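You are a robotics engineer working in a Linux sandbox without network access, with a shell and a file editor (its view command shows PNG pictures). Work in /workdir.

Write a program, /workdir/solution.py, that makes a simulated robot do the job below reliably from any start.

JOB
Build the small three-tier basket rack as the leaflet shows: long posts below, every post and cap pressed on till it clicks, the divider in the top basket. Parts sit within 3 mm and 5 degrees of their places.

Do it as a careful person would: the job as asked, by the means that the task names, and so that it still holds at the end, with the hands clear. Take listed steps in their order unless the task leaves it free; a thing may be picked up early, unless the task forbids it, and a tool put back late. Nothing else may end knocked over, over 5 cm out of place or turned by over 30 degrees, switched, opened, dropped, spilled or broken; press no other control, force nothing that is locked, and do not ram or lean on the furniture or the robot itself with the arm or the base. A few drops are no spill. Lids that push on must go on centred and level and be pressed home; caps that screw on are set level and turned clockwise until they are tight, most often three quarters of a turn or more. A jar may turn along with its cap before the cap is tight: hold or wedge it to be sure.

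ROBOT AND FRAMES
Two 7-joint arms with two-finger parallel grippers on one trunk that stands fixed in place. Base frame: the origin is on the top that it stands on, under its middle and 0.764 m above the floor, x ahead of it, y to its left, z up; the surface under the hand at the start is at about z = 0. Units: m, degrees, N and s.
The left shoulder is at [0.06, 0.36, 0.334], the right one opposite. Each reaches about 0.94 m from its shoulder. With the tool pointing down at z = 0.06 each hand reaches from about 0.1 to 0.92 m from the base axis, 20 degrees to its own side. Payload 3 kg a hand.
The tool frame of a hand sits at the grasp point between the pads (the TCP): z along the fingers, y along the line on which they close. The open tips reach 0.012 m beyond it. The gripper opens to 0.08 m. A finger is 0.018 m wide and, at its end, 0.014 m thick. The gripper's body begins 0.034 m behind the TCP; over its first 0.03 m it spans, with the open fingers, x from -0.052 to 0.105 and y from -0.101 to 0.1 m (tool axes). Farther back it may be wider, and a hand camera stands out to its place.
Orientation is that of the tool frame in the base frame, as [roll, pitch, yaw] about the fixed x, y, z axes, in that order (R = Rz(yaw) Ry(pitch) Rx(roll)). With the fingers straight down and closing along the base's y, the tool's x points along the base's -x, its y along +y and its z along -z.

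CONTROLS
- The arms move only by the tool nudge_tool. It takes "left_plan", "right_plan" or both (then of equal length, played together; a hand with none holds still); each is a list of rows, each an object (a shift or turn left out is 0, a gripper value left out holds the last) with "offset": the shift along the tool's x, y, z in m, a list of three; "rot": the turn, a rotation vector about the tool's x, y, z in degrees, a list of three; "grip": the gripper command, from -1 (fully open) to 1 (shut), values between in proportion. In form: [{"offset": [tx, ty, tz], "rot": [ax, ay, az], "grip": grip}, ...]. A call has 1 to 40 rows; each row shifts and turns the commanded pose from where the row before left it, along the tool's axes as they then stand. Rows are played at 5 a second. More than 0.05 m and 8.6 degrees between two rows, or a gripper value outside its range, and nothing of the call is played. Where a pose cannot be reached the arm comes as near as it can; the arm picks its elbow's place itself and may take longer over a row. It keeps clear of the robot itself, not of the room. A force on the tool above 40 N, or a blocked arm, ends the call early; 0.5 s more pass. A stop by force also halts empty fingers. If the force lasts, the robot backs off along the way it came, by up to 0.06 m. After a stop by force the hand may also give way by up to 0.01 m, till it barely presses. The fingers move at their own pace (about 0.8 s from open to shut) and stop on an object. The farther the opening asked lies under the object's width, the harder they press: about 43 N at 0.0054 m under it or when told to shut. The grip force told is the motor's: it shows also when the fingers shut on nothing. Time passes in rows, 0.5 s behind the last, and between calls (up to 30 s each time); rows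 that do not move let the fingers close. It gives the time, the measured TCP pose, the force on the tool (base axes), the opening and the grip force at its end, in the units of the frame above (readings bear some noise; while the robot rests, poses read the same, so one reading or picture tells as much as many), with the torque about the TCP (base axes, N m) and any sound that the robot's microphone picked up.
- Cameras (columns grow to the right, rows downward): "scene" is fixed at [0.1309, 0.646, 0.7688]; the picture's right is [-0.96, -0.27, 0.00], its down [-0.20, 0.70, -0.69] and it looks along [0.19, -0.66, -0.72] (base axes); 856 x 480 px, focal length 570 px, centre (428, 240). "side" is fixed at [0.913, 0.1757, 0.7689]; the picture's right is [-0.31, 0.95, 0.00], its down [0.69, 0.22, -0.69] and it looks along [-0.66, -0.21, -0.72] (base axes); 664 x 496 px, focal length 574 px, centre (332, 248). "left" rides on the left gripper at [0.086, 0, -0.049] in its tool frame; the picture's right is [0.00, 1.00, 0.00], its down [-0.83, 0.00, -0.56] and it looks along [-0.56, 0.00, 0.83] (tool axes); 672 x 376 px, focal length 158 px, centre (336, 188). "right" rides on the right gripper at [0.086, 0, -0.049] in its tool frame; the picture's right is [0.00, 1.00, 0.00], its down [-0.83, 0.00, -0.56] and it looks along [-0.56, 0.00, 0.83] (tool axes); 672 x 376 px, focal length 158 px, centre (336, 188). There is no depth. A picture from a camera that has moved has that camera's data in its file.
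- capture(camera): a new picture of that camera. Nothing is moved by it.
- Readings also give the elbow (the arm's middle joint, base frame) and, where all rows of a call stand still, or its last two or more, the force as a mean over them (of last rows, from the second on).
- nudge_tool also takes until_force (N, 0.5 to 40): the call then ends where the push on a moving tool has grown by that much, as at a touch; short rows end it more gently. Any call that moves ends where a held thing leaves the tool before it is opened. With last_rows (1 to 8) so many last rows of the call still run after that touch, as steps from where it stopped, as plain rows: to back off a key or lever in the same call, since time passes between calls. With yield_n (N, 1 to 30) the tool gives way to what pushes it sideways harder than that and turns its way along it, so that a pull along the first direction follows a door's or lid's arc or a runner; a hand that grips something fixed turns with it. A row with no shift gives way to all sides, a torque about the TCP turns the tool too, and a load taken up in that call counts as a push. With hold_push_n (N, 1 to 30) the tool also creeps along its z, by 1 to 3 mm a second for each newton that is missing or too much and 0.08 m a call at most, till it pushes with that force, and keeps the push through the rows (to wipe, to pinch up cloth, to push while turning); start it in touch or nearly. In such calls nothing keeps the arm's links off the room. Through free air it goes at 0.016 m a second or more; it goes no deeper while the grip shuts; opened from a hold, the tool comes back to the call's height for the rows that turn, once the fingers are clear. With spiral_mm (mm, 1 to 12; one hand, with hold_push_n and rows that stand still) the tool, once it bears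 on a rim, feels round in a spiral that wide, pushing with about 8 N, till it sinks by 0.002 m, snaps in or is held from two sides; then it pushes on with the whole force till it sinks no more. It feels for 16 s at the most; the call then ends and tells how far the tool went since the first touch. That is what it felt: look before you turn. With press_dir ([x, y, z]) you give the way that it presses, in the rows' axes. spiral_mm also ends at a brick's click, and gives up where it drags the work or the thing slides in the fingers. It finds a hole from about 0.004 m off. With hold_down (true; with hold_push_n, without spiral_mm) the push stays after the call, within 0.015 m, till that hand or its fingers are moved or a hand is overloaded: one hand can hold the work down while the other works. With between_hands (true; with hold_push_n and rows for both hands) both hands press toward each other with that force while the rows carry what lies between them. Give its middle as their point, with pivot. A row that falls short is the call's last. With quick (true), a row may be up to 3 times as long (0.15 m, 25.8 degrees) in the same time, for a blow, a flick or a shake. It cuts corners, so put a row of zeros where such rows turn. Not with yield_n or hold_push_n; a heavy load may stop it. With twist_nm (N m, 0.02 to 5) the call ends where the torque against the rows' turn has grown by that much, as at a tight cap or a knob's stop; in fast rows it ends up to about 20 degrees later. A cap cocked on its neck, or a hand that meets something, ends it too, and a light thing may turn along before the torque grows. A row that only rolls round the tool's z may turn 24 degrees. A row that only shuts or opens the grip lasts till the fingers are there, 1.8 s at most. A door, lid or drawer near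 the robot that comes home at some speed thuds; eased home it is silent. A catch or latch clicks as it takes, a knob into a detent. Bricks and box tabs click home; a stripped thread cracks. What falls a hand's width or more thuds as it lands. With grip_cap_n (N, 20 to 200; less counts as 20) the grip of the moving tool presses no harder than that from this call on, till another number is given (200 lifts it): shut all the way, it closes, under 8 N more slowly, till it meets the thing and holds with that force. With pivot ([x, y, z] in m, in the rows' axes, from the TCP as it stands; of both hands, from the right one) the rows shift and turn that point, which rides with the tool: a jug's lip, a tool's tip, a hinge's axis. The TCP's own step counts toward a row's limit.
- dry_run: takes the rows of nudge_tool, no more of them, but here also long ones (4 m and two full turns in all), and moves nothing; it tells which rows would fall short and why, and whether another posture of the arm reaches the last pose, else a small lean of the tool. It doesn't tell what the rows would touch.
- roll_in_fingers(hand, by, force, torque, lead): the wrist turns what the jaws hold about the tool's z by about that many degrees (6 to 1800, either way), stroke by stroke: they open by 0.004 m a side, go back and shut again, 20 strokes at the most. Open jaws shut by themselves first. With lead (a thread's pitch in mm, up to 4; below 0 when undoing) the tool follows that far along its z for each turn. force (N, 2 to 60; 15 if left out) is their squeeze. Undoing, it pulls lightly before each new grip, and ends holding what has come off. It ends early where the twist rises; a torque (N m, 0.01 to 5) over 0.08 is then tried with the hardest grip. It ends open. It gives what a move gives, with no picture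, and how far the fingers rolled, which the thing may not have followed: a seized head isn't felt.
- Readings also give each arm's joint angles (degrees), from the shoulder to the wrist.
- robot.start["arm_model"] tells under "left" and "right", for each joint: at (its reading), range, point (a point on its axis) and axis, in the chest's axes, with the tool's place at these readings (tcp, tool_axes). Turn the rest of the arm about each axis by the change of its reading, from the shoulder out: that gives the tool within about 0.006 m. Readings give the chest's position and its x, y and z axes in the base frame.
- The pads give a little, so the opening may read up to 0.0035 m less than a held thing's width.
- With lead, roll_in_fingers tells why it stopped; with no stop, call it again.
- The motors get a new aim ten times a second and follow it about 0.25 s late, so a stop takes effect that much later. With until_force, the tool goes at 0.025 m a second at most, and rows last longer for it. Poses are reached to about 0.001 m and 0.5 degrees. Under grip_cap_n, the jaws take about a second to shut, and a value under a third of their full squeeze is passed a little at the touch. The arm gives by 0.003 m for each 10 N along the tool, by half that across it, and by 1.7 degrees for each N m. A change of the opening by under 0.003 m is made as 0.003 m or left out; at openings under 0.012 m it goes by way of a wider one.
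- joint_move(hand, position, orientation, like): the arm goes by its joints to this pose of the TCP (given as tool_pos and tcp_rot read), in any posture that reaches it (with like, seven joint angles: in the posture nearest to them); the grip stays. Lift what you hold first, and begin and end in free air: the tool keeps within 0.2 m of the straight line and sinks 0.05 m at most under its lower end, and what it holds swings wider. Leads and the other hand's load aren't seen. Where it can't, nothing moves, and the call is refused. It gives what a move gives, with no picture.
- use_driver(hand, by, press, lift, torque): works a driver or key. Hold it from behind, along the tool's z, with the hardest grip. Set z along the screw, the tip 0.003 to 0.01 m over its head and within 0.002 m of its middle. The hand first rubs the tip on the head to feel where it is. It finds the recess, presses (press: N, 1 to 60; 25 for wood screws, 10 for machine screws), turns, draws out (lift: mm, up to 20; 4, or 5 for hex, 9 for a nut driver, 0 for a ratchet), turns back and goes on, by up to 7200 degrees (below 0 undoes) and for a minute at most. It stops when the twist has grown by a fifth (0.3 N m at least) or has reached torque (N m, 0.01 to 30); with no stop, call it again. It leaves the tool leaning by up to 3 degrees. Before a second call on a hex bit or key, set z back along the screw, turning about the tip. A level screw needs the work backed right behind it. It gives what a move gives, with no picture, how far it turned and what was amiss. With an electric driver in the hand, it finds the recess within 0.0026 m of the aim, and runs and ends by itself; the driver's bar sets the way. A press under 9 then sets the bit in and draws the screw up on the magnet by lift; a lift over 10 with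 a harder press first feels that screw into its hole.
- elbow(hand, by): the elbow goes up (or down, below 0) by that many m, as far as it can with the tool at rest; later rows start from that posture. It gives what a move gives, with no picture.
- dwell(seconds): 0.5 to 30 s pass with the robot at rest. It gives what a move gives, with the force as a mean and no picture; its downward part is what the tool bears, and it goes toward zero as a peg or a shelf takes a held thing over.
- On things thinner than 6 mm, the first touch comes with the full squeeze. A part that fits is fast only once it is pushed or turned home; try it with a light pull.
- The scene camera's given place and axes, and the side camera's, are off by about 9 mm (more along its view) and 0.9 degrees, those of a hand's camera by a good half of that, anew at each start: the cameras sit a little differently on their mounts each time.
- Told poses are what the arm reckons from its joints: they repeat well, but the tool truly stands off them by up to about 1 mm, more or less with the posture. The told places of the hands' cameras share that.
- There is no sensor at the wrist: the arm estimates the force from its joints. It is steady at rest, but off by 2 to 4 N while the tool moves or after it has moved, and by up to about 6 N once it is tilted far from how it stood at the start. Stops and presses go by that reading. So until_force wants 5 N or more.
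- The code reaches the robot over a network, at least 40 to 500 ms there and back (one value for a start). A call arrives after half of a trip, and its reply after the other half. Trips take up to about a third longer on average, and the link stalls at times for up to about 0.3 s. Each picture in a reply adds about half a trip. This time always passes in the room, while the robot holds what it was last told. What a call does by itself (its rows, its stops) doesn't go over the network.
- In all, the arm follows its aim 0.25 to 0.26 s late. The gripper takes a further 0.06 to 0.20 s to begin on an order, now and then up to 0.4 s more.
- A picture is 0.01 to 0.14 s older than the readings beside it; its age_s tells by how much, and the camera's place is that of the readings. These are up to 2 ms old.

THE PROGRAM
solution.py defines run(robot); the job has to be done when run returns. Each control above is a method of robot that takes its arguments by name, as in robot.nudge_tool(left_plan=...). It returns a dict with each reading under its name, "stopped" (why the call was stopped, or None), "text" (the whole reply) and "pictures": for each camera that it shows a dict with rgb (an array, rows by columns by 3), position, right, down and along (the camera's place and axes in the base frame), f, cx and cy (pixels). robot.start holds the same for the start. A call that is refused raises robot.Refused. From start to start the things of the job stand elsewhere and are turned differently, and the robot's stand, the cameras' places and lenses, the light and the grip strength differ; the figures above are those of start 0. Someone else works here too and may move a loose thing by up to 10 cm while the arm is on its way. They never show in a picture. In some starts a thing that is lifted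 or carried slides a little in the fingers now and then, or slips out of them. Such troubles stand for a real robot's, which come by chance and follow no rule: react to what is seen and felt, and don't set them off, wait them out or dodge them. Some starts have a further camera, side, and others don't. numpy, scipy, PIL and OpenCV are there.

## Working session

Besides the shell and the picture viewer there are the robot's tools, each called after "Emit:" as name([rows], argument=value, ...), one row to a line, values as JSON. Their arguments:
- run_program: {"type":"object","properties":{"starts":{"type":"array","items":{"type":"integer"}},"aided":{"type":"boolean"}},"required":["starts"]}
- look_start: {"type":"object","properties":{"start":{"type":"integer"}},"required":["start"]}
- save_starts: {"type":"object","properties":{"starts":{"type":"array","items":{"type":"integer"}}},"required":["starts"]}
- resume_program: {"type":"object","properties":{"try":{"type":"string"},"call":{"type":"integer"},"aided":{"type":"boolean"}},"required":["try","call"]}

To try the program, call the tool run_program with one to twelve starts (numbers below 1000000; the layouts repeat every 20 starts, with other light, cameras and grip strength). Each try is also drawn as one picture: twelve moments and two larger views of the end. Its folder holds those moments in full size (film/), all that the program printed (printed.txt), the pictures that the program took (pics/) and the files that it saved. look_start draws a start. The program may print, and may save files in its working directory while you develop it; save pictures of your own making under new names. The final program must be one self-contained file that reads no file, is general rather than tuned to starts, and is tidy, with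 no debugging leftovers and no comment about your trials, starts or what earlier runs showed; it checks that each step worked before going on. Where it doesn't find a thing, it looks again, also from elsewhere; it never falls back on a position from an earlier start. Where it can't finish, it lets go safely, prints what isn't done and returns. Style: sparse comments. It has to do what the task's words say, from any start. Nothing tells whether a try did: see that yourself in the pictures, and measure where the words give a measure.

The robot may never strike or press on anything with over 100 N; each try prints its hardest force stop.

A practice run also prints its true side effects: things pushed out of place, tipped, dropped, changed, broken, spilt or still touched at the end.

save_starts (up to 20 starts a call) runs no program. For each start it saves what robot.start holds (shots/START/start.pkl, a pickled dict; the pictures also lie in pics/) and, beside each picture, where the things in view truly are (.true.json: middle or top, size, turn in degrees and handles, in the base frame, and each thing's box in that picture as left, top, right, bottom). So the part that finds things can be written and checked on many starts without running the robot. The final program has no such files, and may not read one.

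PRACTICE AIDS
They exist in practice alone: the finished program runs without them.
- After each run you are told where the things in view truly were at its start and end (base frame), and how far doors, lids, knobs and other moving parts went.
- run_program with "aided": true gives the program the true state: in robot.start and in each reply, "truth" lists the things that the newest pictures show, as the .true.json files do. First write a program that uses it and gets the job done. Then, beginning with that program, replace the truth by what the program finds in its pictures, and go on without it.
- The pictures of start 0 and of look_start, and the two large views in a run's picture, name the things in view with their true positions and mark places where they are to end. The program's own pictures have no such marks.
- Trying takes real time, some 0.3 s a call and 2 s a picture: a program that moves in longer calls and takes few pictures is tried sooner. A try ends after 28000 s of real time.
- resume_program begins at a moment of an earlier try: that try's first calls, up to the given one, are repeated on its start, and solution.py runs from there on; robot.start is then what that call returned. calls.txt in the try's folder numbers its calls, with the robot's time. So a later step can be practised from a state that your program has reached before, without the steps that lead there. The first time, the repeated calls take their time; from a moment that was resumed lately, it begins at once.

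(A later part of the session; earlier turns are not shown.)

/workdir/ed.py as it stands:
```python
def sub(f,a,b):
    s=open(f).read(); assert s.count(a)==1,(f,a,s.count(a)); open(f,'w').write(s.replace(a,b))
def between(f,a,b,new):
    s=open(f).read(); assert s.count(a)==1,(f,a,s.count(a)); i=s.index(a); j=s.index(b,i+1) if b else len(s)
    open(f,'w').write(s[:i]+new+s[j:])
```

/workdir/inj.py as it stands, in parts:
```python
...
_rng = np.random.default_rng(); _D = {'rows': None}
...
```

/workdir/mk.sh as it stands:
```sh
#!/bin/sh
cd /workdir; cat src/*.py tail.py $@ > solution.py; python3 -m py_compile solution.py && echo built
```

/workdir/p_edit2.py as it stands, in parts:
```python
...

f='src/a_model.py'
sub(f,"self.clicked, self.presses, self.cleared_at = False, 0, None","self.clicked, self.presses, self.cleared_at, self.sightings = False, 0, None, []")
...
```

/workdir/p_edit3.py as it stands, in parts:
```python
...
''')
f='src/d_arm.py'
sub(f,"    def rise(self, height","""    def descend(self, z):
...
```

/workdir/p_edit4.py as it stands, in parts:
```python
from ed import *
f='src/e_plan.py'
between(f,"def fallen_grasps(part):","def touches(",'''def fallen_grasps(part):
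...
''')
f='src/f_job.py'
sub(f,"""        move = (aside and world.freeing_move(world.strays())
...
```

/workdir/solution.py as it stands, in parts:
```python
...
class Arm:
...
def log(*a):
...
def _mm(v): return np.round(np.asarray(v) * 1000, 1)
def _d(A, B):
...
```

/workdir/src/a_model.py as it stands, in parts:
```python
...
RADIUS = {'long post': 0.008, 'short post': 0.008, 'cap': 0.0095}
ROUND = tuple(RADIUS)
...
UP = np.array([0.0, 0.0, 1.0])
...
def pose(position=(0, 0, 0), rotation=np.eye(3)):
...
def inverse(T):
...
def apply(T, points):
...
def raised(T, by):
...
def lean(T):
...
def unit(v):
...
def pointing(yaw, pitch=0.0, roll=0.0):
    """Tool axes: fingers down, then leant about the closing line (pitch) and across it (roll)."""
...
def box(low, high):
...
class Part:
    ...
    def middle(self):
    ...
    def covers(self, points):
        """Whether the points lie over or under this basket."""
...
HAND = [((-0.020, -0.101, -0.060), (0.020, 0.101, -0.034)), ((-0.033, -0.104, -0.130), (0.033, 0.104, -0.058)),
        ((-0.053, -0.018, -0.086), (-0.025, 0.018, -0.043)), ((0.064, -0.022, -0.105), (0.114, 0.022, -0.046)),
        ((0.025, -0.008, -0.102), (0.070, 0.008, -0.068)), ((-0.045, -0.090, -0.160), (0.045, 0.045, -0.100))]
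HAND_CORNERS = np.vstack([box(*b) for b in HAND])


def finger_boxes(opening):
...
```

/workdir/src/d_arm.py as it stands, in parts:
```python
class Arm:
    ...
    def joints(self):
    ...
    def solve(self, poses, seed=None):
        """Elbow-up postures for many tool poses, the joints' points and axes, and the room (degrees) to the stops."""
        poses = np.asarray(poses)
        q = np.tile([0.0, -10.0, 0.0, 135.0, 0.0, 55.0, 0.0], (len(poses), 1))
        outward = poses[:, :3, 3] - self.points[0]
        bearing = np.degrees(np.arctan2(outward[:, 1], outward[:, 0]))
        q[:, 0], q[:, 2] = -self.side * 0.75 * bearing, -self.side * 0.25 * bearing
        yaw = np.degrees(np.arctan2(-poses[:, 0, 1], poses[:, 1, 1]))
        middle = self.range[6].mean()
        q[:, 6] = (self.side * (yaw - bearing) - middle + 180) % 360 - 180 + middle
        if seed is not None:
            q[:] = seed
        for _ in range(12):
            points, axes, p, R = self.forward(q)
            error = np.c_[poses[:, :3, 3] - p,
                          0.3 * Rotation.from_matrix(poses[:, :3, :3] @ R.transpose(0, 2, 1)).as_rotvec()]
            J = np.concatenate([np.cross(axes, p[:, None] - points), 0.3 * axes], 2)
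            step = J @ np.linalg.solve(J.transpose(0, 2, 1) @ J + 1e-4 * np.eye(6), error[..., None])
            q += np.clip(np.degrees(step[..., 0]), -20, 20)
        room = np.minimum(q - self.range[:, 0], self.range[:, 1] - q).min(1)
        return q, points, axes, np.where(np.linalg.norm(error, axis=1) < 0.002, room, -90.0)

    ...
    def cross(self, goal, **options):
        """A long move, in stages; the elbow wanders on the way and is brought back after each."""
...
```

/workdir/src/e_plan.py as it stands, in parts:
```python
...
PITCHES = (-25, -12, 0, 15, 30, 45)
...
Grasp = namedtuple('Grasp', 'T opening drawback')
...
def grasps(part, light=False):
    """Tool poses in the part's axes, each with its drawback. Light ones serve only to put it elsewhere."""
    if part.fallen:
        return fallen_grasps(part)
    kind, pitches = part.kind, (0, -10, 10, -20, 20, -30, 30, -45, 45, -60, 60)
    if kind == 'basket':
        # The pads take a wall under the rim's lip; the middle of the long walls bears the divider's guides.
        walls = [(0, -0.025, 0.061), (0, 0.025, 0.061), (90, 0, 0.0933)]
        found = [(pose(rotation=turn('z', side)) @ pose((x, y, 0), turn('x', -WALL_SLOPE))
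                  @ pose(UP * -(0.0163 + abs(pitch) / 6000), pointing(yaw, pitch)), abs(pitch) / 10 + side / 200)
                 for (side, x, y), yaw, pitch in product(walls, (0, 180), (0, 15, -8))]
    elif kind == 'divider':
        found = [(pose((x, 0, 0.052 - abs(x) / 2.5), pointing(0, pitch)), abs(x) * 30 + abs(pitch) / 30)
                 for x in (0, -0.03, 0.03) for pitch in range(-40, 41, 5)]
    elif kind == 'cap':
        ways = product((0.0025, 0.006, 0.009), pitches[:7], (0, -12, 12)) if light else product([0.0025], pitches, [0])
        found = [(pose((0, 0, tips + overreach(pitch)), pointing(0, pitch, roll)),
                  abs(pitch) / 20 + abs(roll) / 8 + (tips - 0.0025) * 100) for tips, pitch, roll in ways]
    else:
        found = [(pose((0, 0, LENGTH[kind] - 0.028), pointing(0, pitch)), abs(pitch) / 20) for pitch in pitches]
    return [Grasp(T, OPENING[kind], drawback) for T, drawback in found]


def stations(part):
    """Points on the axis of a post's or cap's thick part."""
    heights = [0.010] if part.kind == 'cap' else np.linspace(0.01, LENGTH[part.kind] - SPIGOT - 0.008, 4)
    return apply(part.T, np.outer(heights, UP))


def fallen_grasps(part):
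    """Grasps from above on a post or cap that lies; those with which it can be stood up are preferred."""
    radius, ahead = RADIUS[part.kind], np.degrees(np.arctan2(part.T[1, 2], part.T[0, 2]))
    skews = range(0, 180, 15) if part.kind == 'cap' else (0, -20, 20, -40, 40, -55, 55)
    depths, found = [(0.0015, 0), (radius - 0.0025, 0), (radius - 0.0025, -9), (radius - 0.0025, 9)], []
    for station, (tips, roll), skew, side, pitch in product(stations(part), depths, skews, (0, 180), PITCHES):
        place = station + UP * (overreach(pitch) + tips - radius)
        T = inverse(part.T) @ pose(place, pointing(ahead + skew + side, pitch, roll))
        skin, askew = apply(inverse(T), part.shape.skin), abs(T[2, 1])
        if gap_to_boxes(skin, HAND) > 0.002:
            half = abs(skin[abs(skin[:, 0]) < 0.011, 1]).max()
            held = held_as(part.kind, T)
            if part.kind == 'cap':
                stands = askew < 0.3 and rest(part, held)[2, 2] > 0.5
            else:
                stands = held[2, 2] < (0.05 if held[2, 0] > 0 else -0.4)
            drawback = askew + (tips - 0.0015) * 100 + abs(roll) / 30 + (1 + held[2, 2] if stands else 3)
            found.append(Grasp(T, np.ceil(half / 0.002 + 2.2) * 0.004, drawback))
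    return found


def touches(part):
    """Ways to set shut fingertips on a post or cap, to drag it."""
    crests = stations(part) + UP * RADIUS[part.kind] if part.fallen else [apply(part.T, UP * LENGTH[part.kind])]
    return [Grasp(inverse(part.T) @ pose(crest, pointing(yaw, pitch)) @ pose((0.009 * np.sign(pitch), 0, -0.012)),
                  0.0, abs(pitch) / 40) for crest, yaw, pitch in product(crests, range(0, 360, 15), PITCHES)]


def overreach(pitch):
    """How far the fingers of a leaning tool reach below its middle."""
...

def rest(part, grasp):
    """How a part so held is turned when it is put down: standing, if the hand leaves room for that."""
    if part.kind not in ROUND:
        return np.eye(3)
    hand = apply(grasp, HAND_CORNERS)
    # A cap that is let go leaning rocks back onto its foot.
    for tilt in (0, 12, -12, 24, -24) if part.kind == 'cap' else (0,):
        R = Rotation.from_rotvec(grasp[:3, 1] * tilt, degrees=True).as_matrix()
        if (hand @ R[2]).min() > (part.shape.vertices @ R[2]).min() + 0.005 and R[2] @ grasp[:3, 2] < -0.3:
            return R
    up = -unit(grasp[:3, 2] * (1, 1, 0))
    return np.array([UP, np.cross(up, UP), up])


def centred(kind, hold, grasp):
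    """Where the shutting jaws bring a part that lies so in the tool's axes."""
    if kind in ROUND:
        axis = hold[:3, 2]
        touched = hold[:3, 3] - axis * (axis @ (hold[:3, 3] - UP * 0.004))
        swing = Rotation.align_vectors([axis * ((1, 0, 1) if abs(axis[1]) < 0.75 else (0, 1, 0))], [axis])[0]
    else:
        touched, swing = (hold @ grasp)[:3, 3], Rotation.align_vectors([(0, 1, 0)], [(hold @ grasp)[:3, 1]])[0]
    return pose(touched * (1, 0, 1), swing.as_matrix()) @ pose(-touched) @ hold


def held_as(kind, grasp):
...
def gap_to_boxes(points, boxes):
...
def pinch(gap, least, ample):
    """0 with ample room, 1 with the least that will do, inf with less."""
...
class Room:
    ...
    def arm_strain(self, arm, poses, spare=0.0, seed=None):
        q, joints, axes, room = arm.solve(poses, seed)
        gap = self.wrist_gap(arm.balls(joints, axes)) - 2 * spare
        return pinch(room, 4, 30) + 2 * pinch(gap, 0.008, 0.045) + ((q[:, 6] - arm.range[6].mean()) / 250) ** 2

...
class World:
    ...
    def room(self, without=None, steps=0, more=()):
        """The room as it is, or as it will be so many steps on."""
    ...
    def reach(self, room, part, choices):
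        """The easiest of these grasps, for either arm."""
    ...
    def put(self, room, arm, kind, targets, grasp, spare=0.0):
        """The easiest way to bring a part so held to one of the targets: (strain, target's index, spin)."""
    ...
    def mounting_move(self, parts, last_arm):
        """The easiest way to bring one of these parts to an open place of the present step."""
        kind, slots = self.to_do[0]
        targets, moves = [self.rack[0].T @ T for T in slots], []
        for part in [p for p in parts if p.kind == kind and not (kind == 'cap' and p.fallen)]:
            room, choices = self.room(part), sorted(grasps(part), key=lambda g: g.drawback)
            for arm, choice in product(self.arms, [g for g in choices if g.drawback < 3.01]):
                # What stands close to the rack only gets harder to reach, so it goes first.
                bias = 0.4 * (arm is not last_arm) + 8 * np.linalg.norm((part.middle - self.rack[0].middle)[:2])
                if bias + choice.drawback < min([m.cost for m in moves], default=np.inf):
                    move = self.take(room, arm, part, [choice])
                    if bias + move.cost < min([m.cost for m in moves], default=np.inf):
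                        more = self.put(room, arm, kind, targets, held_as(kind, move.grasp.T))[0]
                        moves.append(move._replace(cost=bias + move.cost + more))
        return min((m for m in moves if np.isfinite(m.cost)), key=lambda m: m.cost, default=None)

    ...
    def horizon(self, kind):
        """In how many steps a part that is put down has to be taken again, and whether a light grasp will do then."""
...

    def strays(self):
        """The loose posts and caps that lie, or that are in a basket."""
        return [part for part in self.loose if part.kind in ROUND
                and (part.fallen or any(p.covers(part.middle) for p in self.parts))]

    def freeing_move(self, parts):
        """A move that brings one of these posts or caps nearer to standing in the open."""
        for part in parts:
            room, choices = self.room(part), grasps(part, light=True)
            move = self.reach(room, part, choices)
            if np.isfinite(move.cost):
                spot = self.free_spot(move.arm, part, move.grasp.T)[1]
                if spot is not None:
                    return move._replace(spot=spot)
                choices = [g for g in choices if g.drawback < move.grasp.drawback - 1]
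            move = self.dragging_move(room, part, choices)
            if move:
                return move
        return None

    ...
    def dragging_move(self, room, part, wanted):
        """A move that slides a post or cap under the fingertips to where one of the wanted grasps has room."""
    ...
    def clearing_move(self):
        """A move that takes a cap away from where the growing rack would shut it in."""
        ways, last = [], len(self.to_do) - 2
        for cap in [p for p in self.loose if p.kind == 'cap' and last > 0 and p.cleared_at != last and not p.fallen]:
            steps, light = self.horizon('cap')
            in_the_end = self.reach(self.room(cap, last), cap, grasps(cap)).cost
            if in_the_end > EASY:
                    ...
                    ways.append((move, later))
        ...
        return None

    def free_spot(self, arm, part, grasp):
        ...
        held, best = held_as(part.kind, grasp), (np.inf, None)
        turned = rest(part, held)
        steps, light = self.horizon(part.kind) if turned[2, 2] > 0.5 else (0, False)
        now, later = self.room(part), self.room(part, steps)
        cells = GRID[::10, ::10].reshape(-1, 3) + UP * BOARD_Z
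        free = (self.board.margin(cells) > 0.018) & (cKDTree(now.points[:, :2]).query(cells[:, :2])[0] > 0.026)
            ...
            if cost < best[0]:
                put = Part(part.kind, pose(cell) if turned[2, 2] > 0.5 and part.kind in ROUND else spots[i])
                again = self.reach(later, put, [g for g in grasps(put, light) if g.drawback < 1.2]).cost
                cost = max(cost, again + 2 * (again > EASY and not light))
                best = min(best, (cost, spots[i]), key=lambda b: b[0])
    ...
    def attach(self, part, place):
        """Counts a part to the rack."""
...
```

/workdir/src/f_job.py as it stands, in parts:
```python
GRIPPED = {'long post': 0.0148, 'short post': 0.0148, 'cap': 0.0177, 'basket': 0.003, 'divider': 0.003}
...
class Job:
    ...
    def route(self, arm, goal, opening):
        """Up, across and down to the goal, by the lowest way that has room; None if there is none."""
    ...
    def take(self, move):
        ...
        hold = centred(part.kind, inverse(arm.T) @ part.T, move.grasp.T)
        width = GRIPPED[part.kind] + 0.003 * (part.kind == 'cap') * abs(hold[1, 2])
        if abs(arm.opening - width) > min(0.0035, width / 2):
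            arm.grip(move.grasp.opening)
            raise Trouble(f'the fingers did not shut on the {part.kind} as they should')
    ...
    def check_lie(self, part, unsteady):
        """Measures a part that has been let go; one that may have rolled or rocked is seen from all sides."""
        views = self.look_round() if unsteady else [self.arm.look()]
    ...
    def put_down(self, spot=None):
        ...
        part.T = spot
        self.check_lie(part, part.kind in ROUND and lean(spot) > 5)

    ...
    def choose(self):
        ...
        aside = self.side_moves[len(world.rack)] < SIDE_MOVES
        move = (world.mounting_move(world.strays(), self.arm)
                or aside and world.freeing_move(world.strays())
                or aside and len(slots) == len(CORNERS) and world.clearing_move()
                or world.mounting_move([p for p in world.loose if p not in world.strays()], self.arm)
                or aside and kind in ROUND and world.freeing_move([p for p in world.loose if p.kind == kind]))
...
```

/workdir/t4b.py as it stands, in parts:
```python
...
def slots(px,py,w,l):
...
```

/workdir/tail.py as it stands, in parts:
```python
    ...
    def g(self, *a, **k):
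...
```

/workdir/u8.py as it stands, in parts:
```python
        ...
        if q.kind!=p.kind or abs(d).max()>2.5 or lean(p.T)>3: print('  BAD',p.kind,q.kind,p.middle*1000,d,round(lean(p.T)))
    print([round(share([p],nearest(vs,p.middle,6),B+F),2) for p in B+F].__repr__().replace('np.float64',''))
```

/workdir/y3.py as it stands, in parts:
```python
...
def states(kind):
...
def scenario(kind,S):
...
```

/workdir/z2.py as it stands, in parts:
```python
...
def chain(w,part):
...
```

```bash
cd /workdir; cat > p_edit5.py <<'E'
from ed import *
f='src/e_plan.py'
sub(f,"return fallen_grasps(part)\n","return fallen_grasps(part, light)\n")
sub(f,"heights = [0.010] if part.kind == 'cap' else","heights = (0.011, 0.015) if part.kind == 'cap' else")
between(f,"def fallen_grasps(part):","def touches(",'''def fallen_grasps(part, light):
    """Grasps from above on a post or cap that lies. The hand has to turn onto its side to set it on the rack."""
    radius, ahead = RADIUS[part.kind], np.degrees(np.arctan2(part.T[1, 2], part.T[0, 2]))
    skews = range(0, 180, 15) if part.kind == 'cap' else (0, -20, 20, -40, 40, -55, 55)
    depths, found = [(0.0015, 0), (radius - 0.0025, 0), (radius - 0.0025, -9), (radius - 0.0025, 9)], []
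    for station, (tips, roll), skew, side, pitch in product(stations(part), depths, skews, (0, 180), PITCHES):
        place = station + UP * (overreach(pitch) + tips - radius)
        T = inverse(part.T) @ pose(place, pointing(ahead + skew + side, pitch, roll))
        skin, held = apply(inverse(T), part.shape.skin), held_as(part.kind, T)
        sets = (part.kind != 'cap' or skew == 0) and held[2, 2] < 0.55 and apply(held, TIPS)[:, 2].min() > 0.0012
        if (light or sets) and gap_to_boxes(skin, HAND) > 0.002:
            half = abs(skin[abs(skin[:, 0]) < 0.011, 1]).max()
            drawback = abs(T[2, 1]) + (tips - 0.0015) * 100 + abs(roll) / 30
            drawback += 0.7 + 0.6 * held[2, 2] + 0.8 * (held[2, 0] < 0) if sets else 3
            found.append(Grasp(T, np.ceil(half / 0.002 + 2.2) * 0.004, drawback))
    return found


''')
between(f,"def rest(part, grasp):","def centred(",'''def rest(kind, grasp):
    """How a part so held is turned when it is put down: standing, if the hand leaves room for that."""
    if kind not in ROUND or grasp[2, 2] < -0.45 and apply(grasp, np.vstack([HAND_CORNERS, TIPS]))[:, 2].min() > 0.0015:
        return np.eye(3)
    up = -unit(grasp[:3, 2] * (1, 1, 0))
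    return np.array([UP, np.cross(up, UP), up])


''')
sub('src/a_model.py',"HAND_CORNERS = np.vstack([box(*b) for b in HAND])\n","HAND_CORNERS = np.vstack([box(*b) for b in HAND])\nTIPS = np.array(box((-0.0095, 0, -0.007), (0.0095, 0, 0.012)))\n")
sub(f,"for part in [p for p in parts if p.kind == kind and not (kind == 'cap' and p.fallen)]:","for part in [p for p in parts if p.kind == kind]:")
sub(f,"product(self.arms, [g for g in choices if g.drawback < 3.01]):","product(self.arms, choices):")
between(f,"    def strays(self):","    def freeing_move(",'''    def strays(self):
        """The loose posts and caps that are in a basket, or lie and are either wanted now or out of reach."""
        def stuck(part):
            return not np.isfinite(self.reach(self.room(part), part, grasps(part, light=True)).cost)

        return [part for part in self.loose if part.kind in ROUND and (
            any(p.covers(part.middle) for p in self.parts) or part.fallen and (part.kind == self.to_do[0][0] or stuck(part)))]

''')
sub(f,'"""A move that brings one of these posts or caps nearer to standing in the open."""','"""A move that brings one of these posts or caps further into the open."""')
sub(f," and p.cleared_at != last and not p.fallen]"," and p.cleared_at != last]")
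sub(f,"""        turned = rest(part, held)
        steps, light = self.horizon(part.kind) if turned[2, 2] > 0.5 else (0, False)
        now, later = self.room(part), self.room(part, steps)
""","""        turned, (steps, light) = rest(part.kind, held), self.horizon(part.kind)
        now, later = self.room(part), self.room(part, steps)
        choices = [g for g in grasps(Part(part.kind, pose(rotation=turned)), light) if g.drawback < 1.2]
""")
sub(f,"""                put = Part(part.kind, pose(cell) if turned[2, 2] > 0.5 and part.kind in ROUND else spots[i])
                again = self.reach(later, put, [g for g in grasps(put, light) if g.drawback < 1.2]).cost
""","""                again = self.reach(later, Part(part.kind, spots[i]), choices).cost
""")
f='src/f_job.py'
sub(f,"""        move = (world.mounting_move(world.strays(), self.arm)
                or aside and world.freeing_move(world.strays())
""","""        strays = world.strays()
        move = (world.mounting_move(strays, self.arm)
                or aside and world.freeing_move(strays)
""")
sub(f,"if p not in world.strays()]","if p not in strays]")
sub(f,"""        width = GRIPPED[part.kind] + 0.003 * (part.kind == 'cap') * abs(hold[1, 2])
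        if abs(arm.opening - width) > min(0.0035, width / 2):
""","""        excess = arm.opening - GRIPPED[part.kind]
        if not -min(0.003, GRIPPED[part.kind] / 2) < excess < (0.01 if self.errand and part.fallen else 0.002):
""")
sub(f,"self.check_lie(part, part.kind in ROUND and lean(spot) > 5)","self.check_lie(part, part.fallen)")
sub(f,"one that may have rolled or rocked is seen","one that may have rolled is seen")
E
python3 p_edit5.py && ./mk.sh && python3 - <<'E'
from ed import *
between('z2.py',"def chain(","ims=[]",'''def chain(w,part):
    out=[]; t=time.time()
    for n in range(16):
        kind=w.to_do[0][0]; strays=w.strays() if part.fallen else []
        m=w.mounting_move([part],None)
        if m:
            h=held_as(part.kind,m.grasp.T); out.append(f'mount{np.degrees(np.arctan2(h[2,0],-h[2,2])):.0f}{m.arm.name[0]}{m.cost:.1f}({time.time()-t:.0f}s)'); return True,out
        m=w.freeing_move(strays)
        if not m and len(w.to_do[0][1])==4 and part.kind=='cap': m=w.clearing_move()
        if not m:
            if kind!=part.kind:
                while w.to_do[0][1]:
                    o=[p for p in w.loose if p.kind==kind]; w.attach(min(o,key=lambda p:abs(p.middle[1]-0.3)),w.to_do[0][1][0])
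                w.to_do.pop(0); out.append('|'); continue
            o=[p for p in w.loose if p is not part and p.kind==kind]
            if not o: return False,out+[f'({time.time()-t:.0f}s)']
            out.append('.'); w.attach(min(o,key=lambda p:np.linalg.norm(p.middle-w.rack[0].middle)),w.to_do[0][1][0]); continue
        if m.part is part: out.append(f"{'drag%.0f'%(1000*np.linalg.norm(m.spot[:3,3]-part.T[:3,3])) if not m.grasp.opening else 'stand%.0f'%lean(m.spot) if lean(m.spot)<30 else 'lay'}{m.arm.name[0]}{m.cost:.1f}")
        m.part.T=m.spot
    return False,out
''')
E
(timeout 570 python3 z2.py 1 24 cap > z2a.txt 2>&1 &  timeout 570 python3 z2.py 2 10 long_post short_post > z2b.txt 2>&1; wait); cat z2a.txt z2b.txt
```

```text
built
cap 12 [385. 106.  18.] False . . (10s)
cap 14 [ 398. -104.   18.] True mount65r4.5(1s)
cap 6 [498.   6.  18.] False | | . . . (47s)
cap 13 [265. 224.  18.] True mount105r4.2(1s)
cap 11 [455. 166.  18.] True layr6.5 mount120r4.7(5s)
cap 12 [424. 202.  18.] True mount65l4.1(1s)
cap 1 [480.  42.  18.] True drag20l2.7 | | layr6.8 | | mount65l4.9(43s)
cap 6 [489. 139.  18.] True | | layl6.7 mount65l4.6(11s)
cap 13 [409. 275.  18.] True mount65l4.2(1s)
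cap 11 [444. 278.  18.] True mount105l4.6(1s)
cap 6 [407. 264.  18.] True | | mount105r4.6(7s)
cap 13 [204.  16.  18.] False . (6s)
cap 6 [428. 149.  18.] True | | mount65l5.5(27s)
cap 11 [379. 221.  18.] True mount90l5.3(1s)
cap 14 [ 445. -150.   18.] True mount90r5.6(2s)
cap 1 [464. -25.  18.] False | | | | . . . (26s)
cap 12 [476. 140.  18.] True layl7.4 mount90l4.5(4s)
cap 13 [419. 190.  18.] True mount120l4.6(1s)
cap 12 [374. 245.  18.] True mount120l4.5(2s)
cap 14 [439. 191.  18.] True mount65l5.1(1s)
cap 11 [407. 246.  18.] True mount65l4.2(1s)
cap 11 [290. 120.  18.] False . . . (14s)
cap 12 [358. 166.  18.] True layl4.3 mount105l4.4(5s)
cap 6 [479. 148.  18.] True | | layl6.1 mount105l4.6(13s)
cap 0.7916666666666666
long post 1 [300. 181.  17.] False . . . (21s)
long post 3 [176.  41.  17.] True layl2.8 mount78l5.4(8s)
long post 3 [207. 156.  17.] True mount75r3.7(4s)
long post 2 [182. 277.  17.] True . layr4.0 mount105l3.7(22s)
long post 3 [271. 271.  17.] True layr3.7 mount90r4.4(11s)
long post 2 [288. 263.  17.] True drag20r2.6 layr4.9 mount90l3.8(13s)
long post 4 [130.  68.  17.] True mount105r2.6(5s)
long post 2 [283. 193.  17.] True mount120l5.8(2s)
long post 1 [318.  73.  17.] True drag20l2.9 layl4.6 mount102r5.1(15s)
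long post 4 [304. 281.  17.] True mount78r4.8(5s)
long post 0.9
short post 9 [336. -97.  17.] False (5s)
short post 8 [ 271. -323.   17.] True mount90l6.4(2s)
short post 6 [353. -49.  17.] False . . . (148s)
short post 9 [ 232. -369.   17.] False (11s)
short post 6 [408.  -6.  17.] False . . . (26s)
short post 7 [ 302. -226.   17.] True mount-90l6.6(2s)
short post 8 [ 141. -177.   17.] False . (46s)
short post 8 [ 311. -227.   17.] True mount65l6.8(2s)
short post 8 [ 267. -346.   17.] True mount65l5.4(1s)
short post 8 [ 247. -131.   17.] True mount120l5.3(3s)
short post 0.5
```

```bash
cd /workdir; python3 - <<'E'
from ed import *
sub('src/e_plan.py',"0.7 + 0.6 * held[2, 2] + 0.8","0.6 + max(0.6 * held[2, 2], 2 * held[2, 2]) + 0.8")
E
cat > inj2.py <<'E'

# ---- development only: which carries are dropped, and the truth beside the estimates
_N = {'long post': 'long post', 'short post': 'short post', 'post cap': 'cap', 'small basket': 'basket', 'basket divider': 'divider', 'small footed basket': 'footed basket'}
_T = {'last': [], 'count': Counter(), 'dragged': 0}
_look2 = Arm.look
def _look3(self):
    v = _look2(self)
    if v.truth: _T['last'] = v.truth
    return v
Arm.look = _look3
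def _true(j, part):
    c = [t for t in _T['last'] if _N.get(t['name']) == part.kind]
    if not c: return ''
    t = min(c, key=lambda t: np.linalg.norm(np.array(t['centre']) - part.middle))
    return f"est {_mm(part.middle)} axis {part.T[:3, 2].round(2)} true {_mm(t['centre'])} " + str({k: v for k, v in t.items() if k not in ('name', 'centre', 'box', 'size', 'foot_top_z', 'handles')})[:150]
_take2 = Job.take
def _take3(j, move):
    stray = move.part.fallen
    _take2(j, move)
    if stray: log('  note gripped', round(j.arm.opening * 1000, 1), 'as', _d(j.hold, np.eye(4)))
    else:
        key = (move.part.kind, move.spot is not None); _T['count'][key] += 1
        if _T['count'][key] in DROPS.get(key, ()): _D['rows'] = int(_rng.integers(1, 16))
Job.take = _take3
_app = Job.approach
def _app2(j, move):
    try: return _app(j, move)
    finally:
        if move.part.fallen: log('  truth', _true(j, move.part))
Job.approach = _app2
_lie = Job.check_lie
def _lie2(j, part, u):
    try: return _lie(j, part, u)
    finally:
        if u: log('  truth', _true(j, part))
Job.check_lie = _lie2
_choose = Job.choose
def _choose2(j):
    w = j.world; t = _time.process_time()
    if STOP(j): raise RuntimeError('development stop')
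    for p in w.loose:
        if p.fallen and _T['dragged'] < FORCE_DRAGS and not getattr(p, 'dragged', 0):
            p.dragged = 1; room = w.room(p); s = w.slides
            w.slides = lambda r, q: [x for x in s(r, q) if np.linalg.norm(x) > 0.03]
            m = w.dragging_move(room, p, grasps(p, True)); del w.slides
            if m: _T['dragged'] += 1; return m
    m = _choose(j); log(f'  planned in {_time.process_time() - t:.0f} s'); return m
Job.choose = _choose2
E
cat > cfg.py <<'E'
DROPS = {('cap', True): (1,), ('long post', False): (1, 3)}
FORCE_DRAGS = 2
STOP = lambda j: len(j.world.to_do) < 6
_S['limit'] = 950
E
./mk.sh inj.py inj2.py cfg.py; python3 -m pyflakes solution.py 2>&1 | head; sed -n '/def start_on/,/def press_pair/p' src/f_job.py
```

```text
built
python3.13: No module named pyflakes
    def start_on(self, place):
        """Lowers the held part till it has begun to go onto its place on the rack."""
        arm, part, rack = self.arm, self.held, self.world.rack
        entry = ENTRY[part.kind]
        self.trying = rack[0].T @ place @ inverse(self.hold)
        over = max(p.span[1] for p in rack) + 0.012 - (rack[0].T @ place)[2, 3]
        if 'post' in part.kind and over > 0.05:
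            self.hover(place, over)
        for offset in SEARCH:
            clear = self.hover(place, entry + 0.016)
            goal = shifted(rack[0].T @ place @ inverse(self.hold), upright(arm.T)[:3, :2] @ offset * 1e-3)
            arm.settle(raised(goal, entry + 0.010), 0.001)
            arm.settle(raised(goal, entry + 0.0035), 0.0004)
            free, hold = arm.push, self.hold
            if arm.sink(0.008, 6, step=0.0006) and arm.push < free + 4:
                # On a miss the rack may tip instead of pushing back, so a picture has to confirm it.
                view = self.look()
                steady = not clear or self.track_rack([view], tilt=3) > 0.7 * clear
                off = difference(part.T, rack[0].T @ place)
                if steady and np.linalg.norm(off[:2]) < 0.003 and off[2] < entry - 0.002 and np.linalg.norm(off[3:5]) < 0.05:
                    self.hold = hold
                    return
            self.check_grip()
            arm.rise(0.02, step=0.004)
        raise Trouble(f'the {part.kind} does not go on')

    def mount(self):
        """Brings the held part to one of its open places and pushes it home."""
        arm, part, world = self.arm, self.held, self.world
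        kind, slots = world.to_do[0]
        targets = [world.rack[0].T @ T for T in slots]
        cost, k, spin = world.put(world.room(part), arm, kind, targets, inverse(self.hold), spare=-0.001)
        if not np.isfinite(cost):
            raise Trouble(f'there is no room to set the {kind} as it is held')
        clicks, place = self.link.clicks, slots[k] @ spin
        self.start_on(place)
        for _ in range(3):
            left = difference(arm.T @ self.hold, world.rack[0].T @ place)[2]
            if left < SEATED[kind] or arm.push > 12 or arm.sink(left + 0.001, 5, step=0.0015):
                break
        # The bare footed basket would tip under a push on one corner; its posts are pressed in pairs.
        if kind in ('short post', 'cap') and self.link.clicks == clicks and self.hold[2, 2] < -0.6:
            if not arm.press(30, 0.004) and arm.push < 6:
                raise Trouble(f'the {kind} meets nothing to go onto')
        part.clicked = self.link.clicks > clicks
        self.let_go()
        if kind in ROUND:
            world.attach(part, place)
            views = [arm.look()]
            self.track_rack(views)
            if not part.clicked and absent([part], views, world.parts):
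                raise Trouble(f'the {kind} does not stay on')
            return
        views = self.look_round()
        self.track_rack(views)
        part.T = max((part.T, world.rack[0].T @ place), key=lambda T: self.bears_out(part, T, views))
        if self.bears_out(part, part.T, views) < 0.3 or not self.adopt(part):
            world.loose.remove(part)
            raise Trouble(f'the {kind} does not sit in its place')

    def bears_out(self, part, T, views):
        """Fits the part, starting from that pose, and tells how well it shows."""
        part.T = T
        fit([adrift(part)], views, self.world.parts, (4, 2, 2))
        return share([part], views, self.world.parts)

    def press_pair(self, part):
```

```bash
cd /workdir; cat > z6.py <<'E'
from z3 import *
def job_of(w,arm,part,hold):
    j=Job.__new__(Job); j.world=w; j.arm=arm; j.helper=None; j.held=part; j.hold=hold; return j
def jump(arm,way,start):
    path=[T for A,B in zip([start]+way,way) for T in arm.between(A,B)]
    q=arm.solve(path)[0]; return abs(np.diff(q,axis=0)).max().round(), q[0].round().astype(int), q[-1].round().astype(int), len(path)
for kind in sys.argv[3:]:
    kind=kind.replace('_',' '); S=[s for s in states(kind) if s[0]['to_do'][0][0]==kind]
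    for n in range(int(sys.argv[2])):
        w,part=scenario(kind,S); m=w.mounting_move([part],None)
        if not m: continue
        h=held_as(kind,m.grasp.T); arm=m.arm; slots=w.to_do[0][1]
        c,k,spin=w.put(w.room(part),arm,kind,[w.rack[0].T@T for T in slots],h)
        goal=raised(w.rack[0].T@slots[k]@spin,0.028)@h; start=arm.aim=raised(part.T@m.grasp.T,0.03)
        j=job_of(w,arm,part,inverse(h)); t=time.time(); way=j.route(arm,goal,0.015)
        print(kind,arm.name,'pitch %.0f'%np.degrees(np.arctan2(h[2,0],-h[2,2])),'put %.1f'%c,'dir',goal[:3,2].round(1),end=' ')
        print('NO WAY' if way is None else (len(way),'z %.2f'%way[1][2,3],*jump(arm,way,start)),'%.0fs'%(time.time()-t),end=' ')
        j.held=None; arm.aim=raised(goal,0.04); back=j.route(arm,pose((0.3,-0.2*arm.side,0.2),pointing(-90*arm.side)),0.032)
        print('back','NO WAY' if back is None else jump(arm,back,arm.aim)[0],flush=True)
E
(timeout 500 python3 z6.py 3 20 cap > z2a.txt 2>&1 &  timeout 500 python3 z6.py 3 12 long_post short_post > z2b.txt 2>&1; wait); cat z2a.txt z2b.txt | sed 's/np.float64//g; s/array//g'
```

```text
cap right pitch 90 put 0.4 dir [ 0.6 -0.8 -0. ] (3, 'z 0.30', (6.0), ([  2,   3,   6, 160, -20,  24,  51]), ([ 76,  41,  16,  90, -56, 132, -32]), 40) 0s back 7.0
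cap right pitch 65 put 0.7 dir [ 0.6 -0.7 -0.4] (3, 'z 0.28', (7.0), ([  51,   43,   15,   92,    8,   66, -124]), ([ 61,  26,  29, 104, -51, 109, -31]), 25) 0s back 7.0
cap left pitch 120 put 0.5 dir [0.7 0.4 0.5] (3, 'z 0.34', (5.0), ([ 19,  18,   4, 132,   6,  59,   8]), ([ 82,  39,  11, 114, -78, 137, -29]), 41) 0s back 7.0
cap right pitch 120 put 0.4 dir [ 0.4 -0.8  0.5] (3, 'z 0.27', (7.0), ([ 51,  52,  21,  76, -22,  86,  -3]), ([ 90,  56,  -4,  81, -65, 148, -47]), 24) 0s back 8.0
cap right pitch 120 put 0.9 dir [0.9 0.  0.5] (3, 'z 0.32', (50.0), ([ 57,  58,  20,  66, -37,  85, -31]), ([ 10, -77, 112, 157, -42,  60, -36]), 30) 0s back 47.0
cap left pitch 65 put 0.7 dir [ 0.6  0.7 -0.4] (3, 'z 0.28', (8.0), ([  20,   -2,  -13,  164,   36,   39, -136]), ([ 47,  15,  39, 122, -48, 104, -27]), 23) 0s back 6.0
cap right pitch 120 put 0.4 dir [ 0.4 -0.8  0.5] (3, 'z 0.29', (7.0), ([ 45,  40,  21,  98, -33,  73, -21]), ([ 90,  50,   0,  92, -54, 150, -36]), 22) 0s back 8.0
cap left pitch 90 put 0.4 dir [0.5 0.9 0. ] (3, 'z 0.30', (6.0), ([  9,   7,   3, 158,  -1,  16,  74]), ([ 72,  37,  18,  98, -50, 132, -26]), 45) 0s back 7.0
cap right pitch 78 put 0.6 dir [ 0.3 -0.9 -0.2] (3, 'z 0.29', (12.0), ([  15,    4,    8,  157,  -10,   31, -193]), ([ 68,  44,  19,  78, -41, 135, -22]), 34) 0s back 9.0
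cap right pitch 65 put 0.7 dir [-0.  -0.9 -0.4] (3, 'z 0.28', (8.0), ([  44,   42,   12,   92,   11,   64, -140]), ([ 57,  51,  17,  59, -33, 134, -20]), 32) 0s back 11.0
cap left pitch -75 put 0.7 dir [-1.  -0.  -0.3] (3, 'z 0.27', (9.0), ([ 19,  11,   0, 147,  37,  29,  20]), ([  35,   38,    2,   86,   42,  119, -144]), 46) 0s back 11.0
cap left pitch 65 put 0.7 dir [ 0.9 -0.2 -0.4] (3, 'z 0.28', (12.0), ([  54,   47,   19,   84,   -9,   75, -162]), ([  4, -30,  83, 145, -62,  39, -52]), 25) 0s back 8.0
cap left pitch 105 put 0.2 dir [0.6 0.7 0.3] (3, 'z 0.31', (5.0), ([ 15,   8,   0, 149,  19,  35,  28]), ([ 80,  35,  15, 109, -54, 137, -23]), 42) 0s back 7.0
cap left pitch -75 put 0.7 dir [-1.  -0.  -0.3] (3, 'z 0.27', (8.0), ([ 16,   6,  -4, 153,  37,  30,  12]), ([  34,   32,    0,   95,   39,  118, -149]), 45) 0s back 11.0
long post right pitch 82 put 0.2 dir [ 0.9 -0.5 -0. ] (3, 'z 0.43', (26.0), ([  53,   30,   20,  115,  -17,   50, -181]), ([ -9, -68, 114, 146, -11,  62,  36]), 58) 0s back 43.0
long post right pitch 105 put 0.8 dir [ 0.9 -0.2  0.3] (3, 'z 0.23', (38.0), ([ 59,  21,  18, 132, -41,  38, -18]), ([-12, -71, 128, 148, -31,  58, -30]), 26) 0s back 53.0
long post right pitch 78 put 0.0 dir [ 0.6 -0.8 -0.2] (3, 'z 0.44', (7.0), ([  59,   16,   18,  139,    4,   35, -146]), ([ 70,  50,  19,  93, -54, 114, -21]), 45) 0s back 6.0
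long post left pitch -60 put 0.5 dir [-0.3 -0.8 -0.5] (3, 'z 0.30', (26.0), ([ 46,  -3,  18, 164,  -3,  49,  -4]), ([  92,   19,  -63,  154,   95,   74, -159]), 30) 0s back 19.0
long post right pitch 90 put 0.5 dir [ 0.9 -0.3 -0. ] (3, 'z 0.40', (12.0), ([ 55,  32,  20, 115, -18,  36,  79]), ([-34, -42, 132, 147, -49,  68, -21]), 50) 0s back 45.0
long post right pitch -75 put 0.4 dir [-0.7  0.6 -0.3] (3, 'z 0.22', (11.0), ([ 47,  33,  20, 109, -24,  54, -19]), ([  15,   35,   23,  114,   61,   76, -143]), 24) 0s back 14.0
long post right pitch 90 put 0.1 dir [ 1.   0.2 -0. ] (3, 'z 0.48', (92.0), ([ 56,  23,  18, 130, -14,  29,  -3]), ([  56,   39,   35,  135, -110,  107,  -17]), 49) 0s back 11.0
long post right pitch -90 put 0.9 dir [ 1.  -0.2 -0. ] (3, 'z 0.35', (54.0), ([  50,   32,   18,  115,  -16,   36, -187]), ([  4, -92, 117, 152,  13,  41,  16]), 50) 0s back 64.0
short post left pitch 123 put 0.2 dir [ 0.9  0.5 -0. ] (3, 'z 0.50', (82.0), ([ 68,  28,  10, 118, -50,  48, -48]), ([  50,   39,   47,  116,  -77,  128, -114]), 38) 0s back 69.0
short post left pitch 90 put 0.0 dir [ 0.6  0.8 -0. ] (3, 'z 0.23', (20.0), ([  46,   23,   14,  130,  -12,   28, -190]), ([ 70,  33,  24, 112, -50, 125, -18]), 34) 0s back 7.0
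short post left pitch -45 put 0.2 dir [-0.6 -0.4 -0.7] (3, 'z 0.26', (11.0), ([ 69,  25,  11, 126, -51,  65, -28]), ([  33,   -9,  -13,  147,   32,   76, -147]), 19) 0s back 12.0
short post right pitch 78 put 0.1 dir [ 0.3 -0.9 -0.2] (3, 'z 0.23', (17.0), ([  33,    8,    9,  154,   36,   18, -108]), ([ 71,  63,   9,  49, -54, 134, -42]), 18) 0s back 9.0
short post left pitch 92 put 0.7 dir [-0.1  1.   0. ] (3, 'z 0.30', (16.0), ([ 59,  25,  23, 124, -32,  49,   3]), ([ 67,  71,  23,  41, -25, 161, -92]), 32) 0s back 13.0
```

```bash
cd /workdir; python3 - <<'E'
from ed import *
sub('src/d_arm.py',"outward = poses[:, :3, 3] - self.points[0]","outward = poses[:, :3, 3] - 0.2 * poses[:, :3, 2] - self.points[0]")
sub('src/e_plan.py',"axis * ((1, 0, 1) if abs(axis[1]) < 0.75 else (0, 1, 0))","axis * ((0, 1, 0) if kind == 'cap' and abs(axis[1]) > 0.75 else (1, 0, 1))")
sub('src/e_plan.py',"sets = (part.kind != 'cap' or skew == 0) and held","sets = abs(skew) <= (0 if part.kind == 'cap' else 40) and held")
sub('src/e_plan.py',"        return pinch(room, 4, 30) + 2 * pinch(gap, 0.008, 0.045) + ((q[:, 6] - arm.range[6].mean()) / 250) ** 2",
"""        # A wrist close over the shoulder has the arm swing wildly.
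        stance = pinch(np.linalg.norm((joints[:, 4] - joints[:, 0])[:, :2], axis=1), 0.09, 0.14)
        return pinch(room, 4, 30) + 2 * pinch(gap, 0.008, 0.045) + stance + ((q[:, 6] - arm.range[6].mean()) / 250) ** 2""")
E
(timeout 500 python3 z6.py 3 20 cap > z2a.txt 2>&1 &  timeout 500 python3 z6.py 3 12 long_post short_post > z2b.txt 2>&1; wait); cat z2a.txt z2b.txt | sed 's/np.float64//g; s/array//g'
```

```text
cap right pitch 90 put 0.4 dir [ 0.6 -0.8 -0. ] (3, 'z 0.30', (6.0), ([  3,   3,   4, 160, -20,  23,  51]), ([ 76,  41,  16,  90, -56, 132, -32]), 40) 0s back 7.0
cap right pitch 65 put 0.7 dir [ 0.6 -0.7 -0.4] (3, 'z 0.28', (7.0), ([  50,   43,   16,   92,    7,   66, -123]), ([ 63,  26,  27, 104, -50, 109, -31]), 25) 0s back 7.0
cap left pitch 120 put 0.5 dir [0.7 0.4 0.5] (3, 'z 0.34', (5.0), ([ 18,  18,   5, 132,   5,  59,   9]), ([ 88,  39,   5, 114, -76, 134, -30]), 41) 0s back 7.0
cap right pitch 120 put 0.4 dir [ 0.4 -0.8  0.5] (3, 'z 0.27', (7.0), ([ 51,  52,  21,  76, -22,  86,  -4]), ([ 90,  56,  -5,  81, -65, 147, -47]), 24) 0s back 8.0
cap right pitch 120 put 0.8 dir [0.9 0.  0.5] (3, 'z 0.32', (43.0), ([ 57,  58,  20,  66, -37,  85, -31]), ([-15, -37, 124, 153, -69,  94, -16]), 30) 0s back 42.0
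cap left pitch 65 put 0.7 dir [ 0.6  0.7 -0.4] (3, 'z 0.28', (7.0), ([  13,   -2,   -5,  164,   37,   39, -137]), ([ 56,  14,  30, 122, -46, 103, -29]), 23) 0s back 6.0
cap right pitch 120 put 0.4 dir [ 0.4 -0.8  0.5] (3, 'z 0.29', (6.0), ([ 46,  40,  20,  98, -32,  73, -22]), ([ 89,  50,   0,  92, -55, 150, -36]), 22) 0s back 8.0
cap left pitch 90 put 0.4 dir [0.5 0.9 0. ] (3, 'z 0.30', (6.0), ([  9,   7,   3, 158,  -1,  16,  74]), ([ 72,  37,  18,  98, -50, 132, -26]), 45) 0s back 7.0
cap right pitch 78 put 0.6 dir [ 0.3 -0.9 -0.2] (3, 'z 0.29', (12.0), ([  16,    4,    7,  157,  -10,   31, -193]), ([ 69,  44,  18,  78, -40, 134, -23]), 34) 0s back 9.0
cap right pitch 65 put 0.7 dir [-0.  -0.9 -0.4] (3, 'z 0.28', (8.0), ([  42,   43,   13,   92,   10,   64, -139]), ([ 58,  51,  15,  60, -32, 134, -21]), 32) 0s back 11.0
cap left pitch -75 put 0.7 dir [-1.  -0.  -0.3] (3, 'z 0.27', (9.0), ([ 16,  11,   3, 147,  37,  29,  20]), ([  31,   38,    7,   86,   40,  117, -142]), 46) 0s back 11.0
cap left pitch 65 put 0.7 dir [ 0.9 -0.2 -0.4] (3, 'z 0.28', (12.0), ([  54,   47,   20,   84,   -9,   75, -162]), ([ 20,  -7,  69, 143, -78,  58, -45]), 25) 0s back 7.0
cap left pitch 105 put 0.2 dir [0.6 0.7 0.3] (3, 'z 0.31', (5.0), ([ 13,   8,   2, 149,  18,  34,  29]), ([ 80,  35,  14, 109, -53, 137, -23]), 42) 0s back 7.0
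cap left pitch -75 put 0.7 dir [-1.  -0.  -0.3] (3, 'z 0.27', (8.0), ([ 13,   6,  -1, 153,  36,  30,  12]), ([  29,   32,    6,   95,   37,  117, -147]), 45) 0s back 11.0
long post right pitch 78 put 0.2 dir [ 0.8 -0.5 -0.2] (3, 'z 0.23', (14.0), ([  53,   29,   20,  117,  -21,   48, -194]), ([ 54,  23,  35, 142, -63,  98, -11]), 36) 0s back 5.0
long post right pitch 105 put 0.7 dir [ 1.  -0.   0.3] (3, 'z 0.23', (36.0), ([ 60,  21,  16, 132, -40,  38, -18]), ([-23, -57, 134, 151, -56,  65,  -9]), 27) 0s back 63.0
long post right pitch 78 put 0.0 dir [ 0.5 -0.8 -0.2] (3, 'z 0.44', (6.0), ([  58,   16,   19,  139,    4,   35, -145]), ([ 69,  54,  19,  84, -48, 120, -19]), 46) 0s back 7.0
long post left pitch -60 put 0.5 dir [-0.3 -0.8 -0.5] (3, 'z 0.30', (9.0), ([ 47,  -3,  18, 164,  -3,  49,  -4]), ([  62,   10,  -33,  154,   90,   64, -160]), 30) 0s back 20.0
long post right pitch 90 put 0.5 dir [ 1.  -0.2 -0. ] (3, 'z 0.40', (32.0), ([ 55,  32,  20, 115, -18,  36,  79]), ([ 45,  37,  44, 149, -88, 115,  -2]), 51) 0s back 15.0
long post right pitch -75 put 0.4 dir [-0.7  0.6 -0.3] (3, 'z 0.22', (11.0), ([ 48,  33,  19, 109, -24,  54, -20]), ([  25,   33,   12,  114,   66,   80, -145]), 24) 0s back 14.0
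long post right pitch 90 put 0.1 dir [ 1. -0. -0.] (3, 'z 0.50', (13.0), ([ 56,  22,  18, 130, -14,  29,  -4]), ([ 91,  35,   2, 128, -88,  92, -17]), 47) 0s back 11.0
short post left pitch 120 put 0.5 dir [0.7 0.6 0.5] (3, 'z 0.49', (6.0), ([ 62,  34,  18, 110, -46,  60, -39]), ([ 88,  49,   3, 103, -68, 137, -29]), 34) 0s back 7.0
short post left pitch 90 put 0.0 dir [ 0.6  0.8 -0. ] (3, 'z 0.23', (18.0), ([  46,   23,   14,  130,  -12,   28, -190]), ([ 72,  32,  22, 112, -50, 125, -19]), 34) 0s back 7.0
short post left pitch -45 put 0.2 dir [-0.6 -0.4 -0.7] (3, 'z 0.26', (12.0), ([ 64,  26,  17, 125, -53,  66, -27]), ([  22,   -9,   -2,  147,   33,   77, -148]), 19) 0s back 12.0
short post right pitch 78 put 0.1 dir [ 0.3 -0.9 -0.2] (3, 'z 0.23', (18.0), ([  32,    8,   10,  154,   35,   18, -108]), ([ 71,  63,  10,  49, -55, 134, -42]), 18) 0s back 9.0
```

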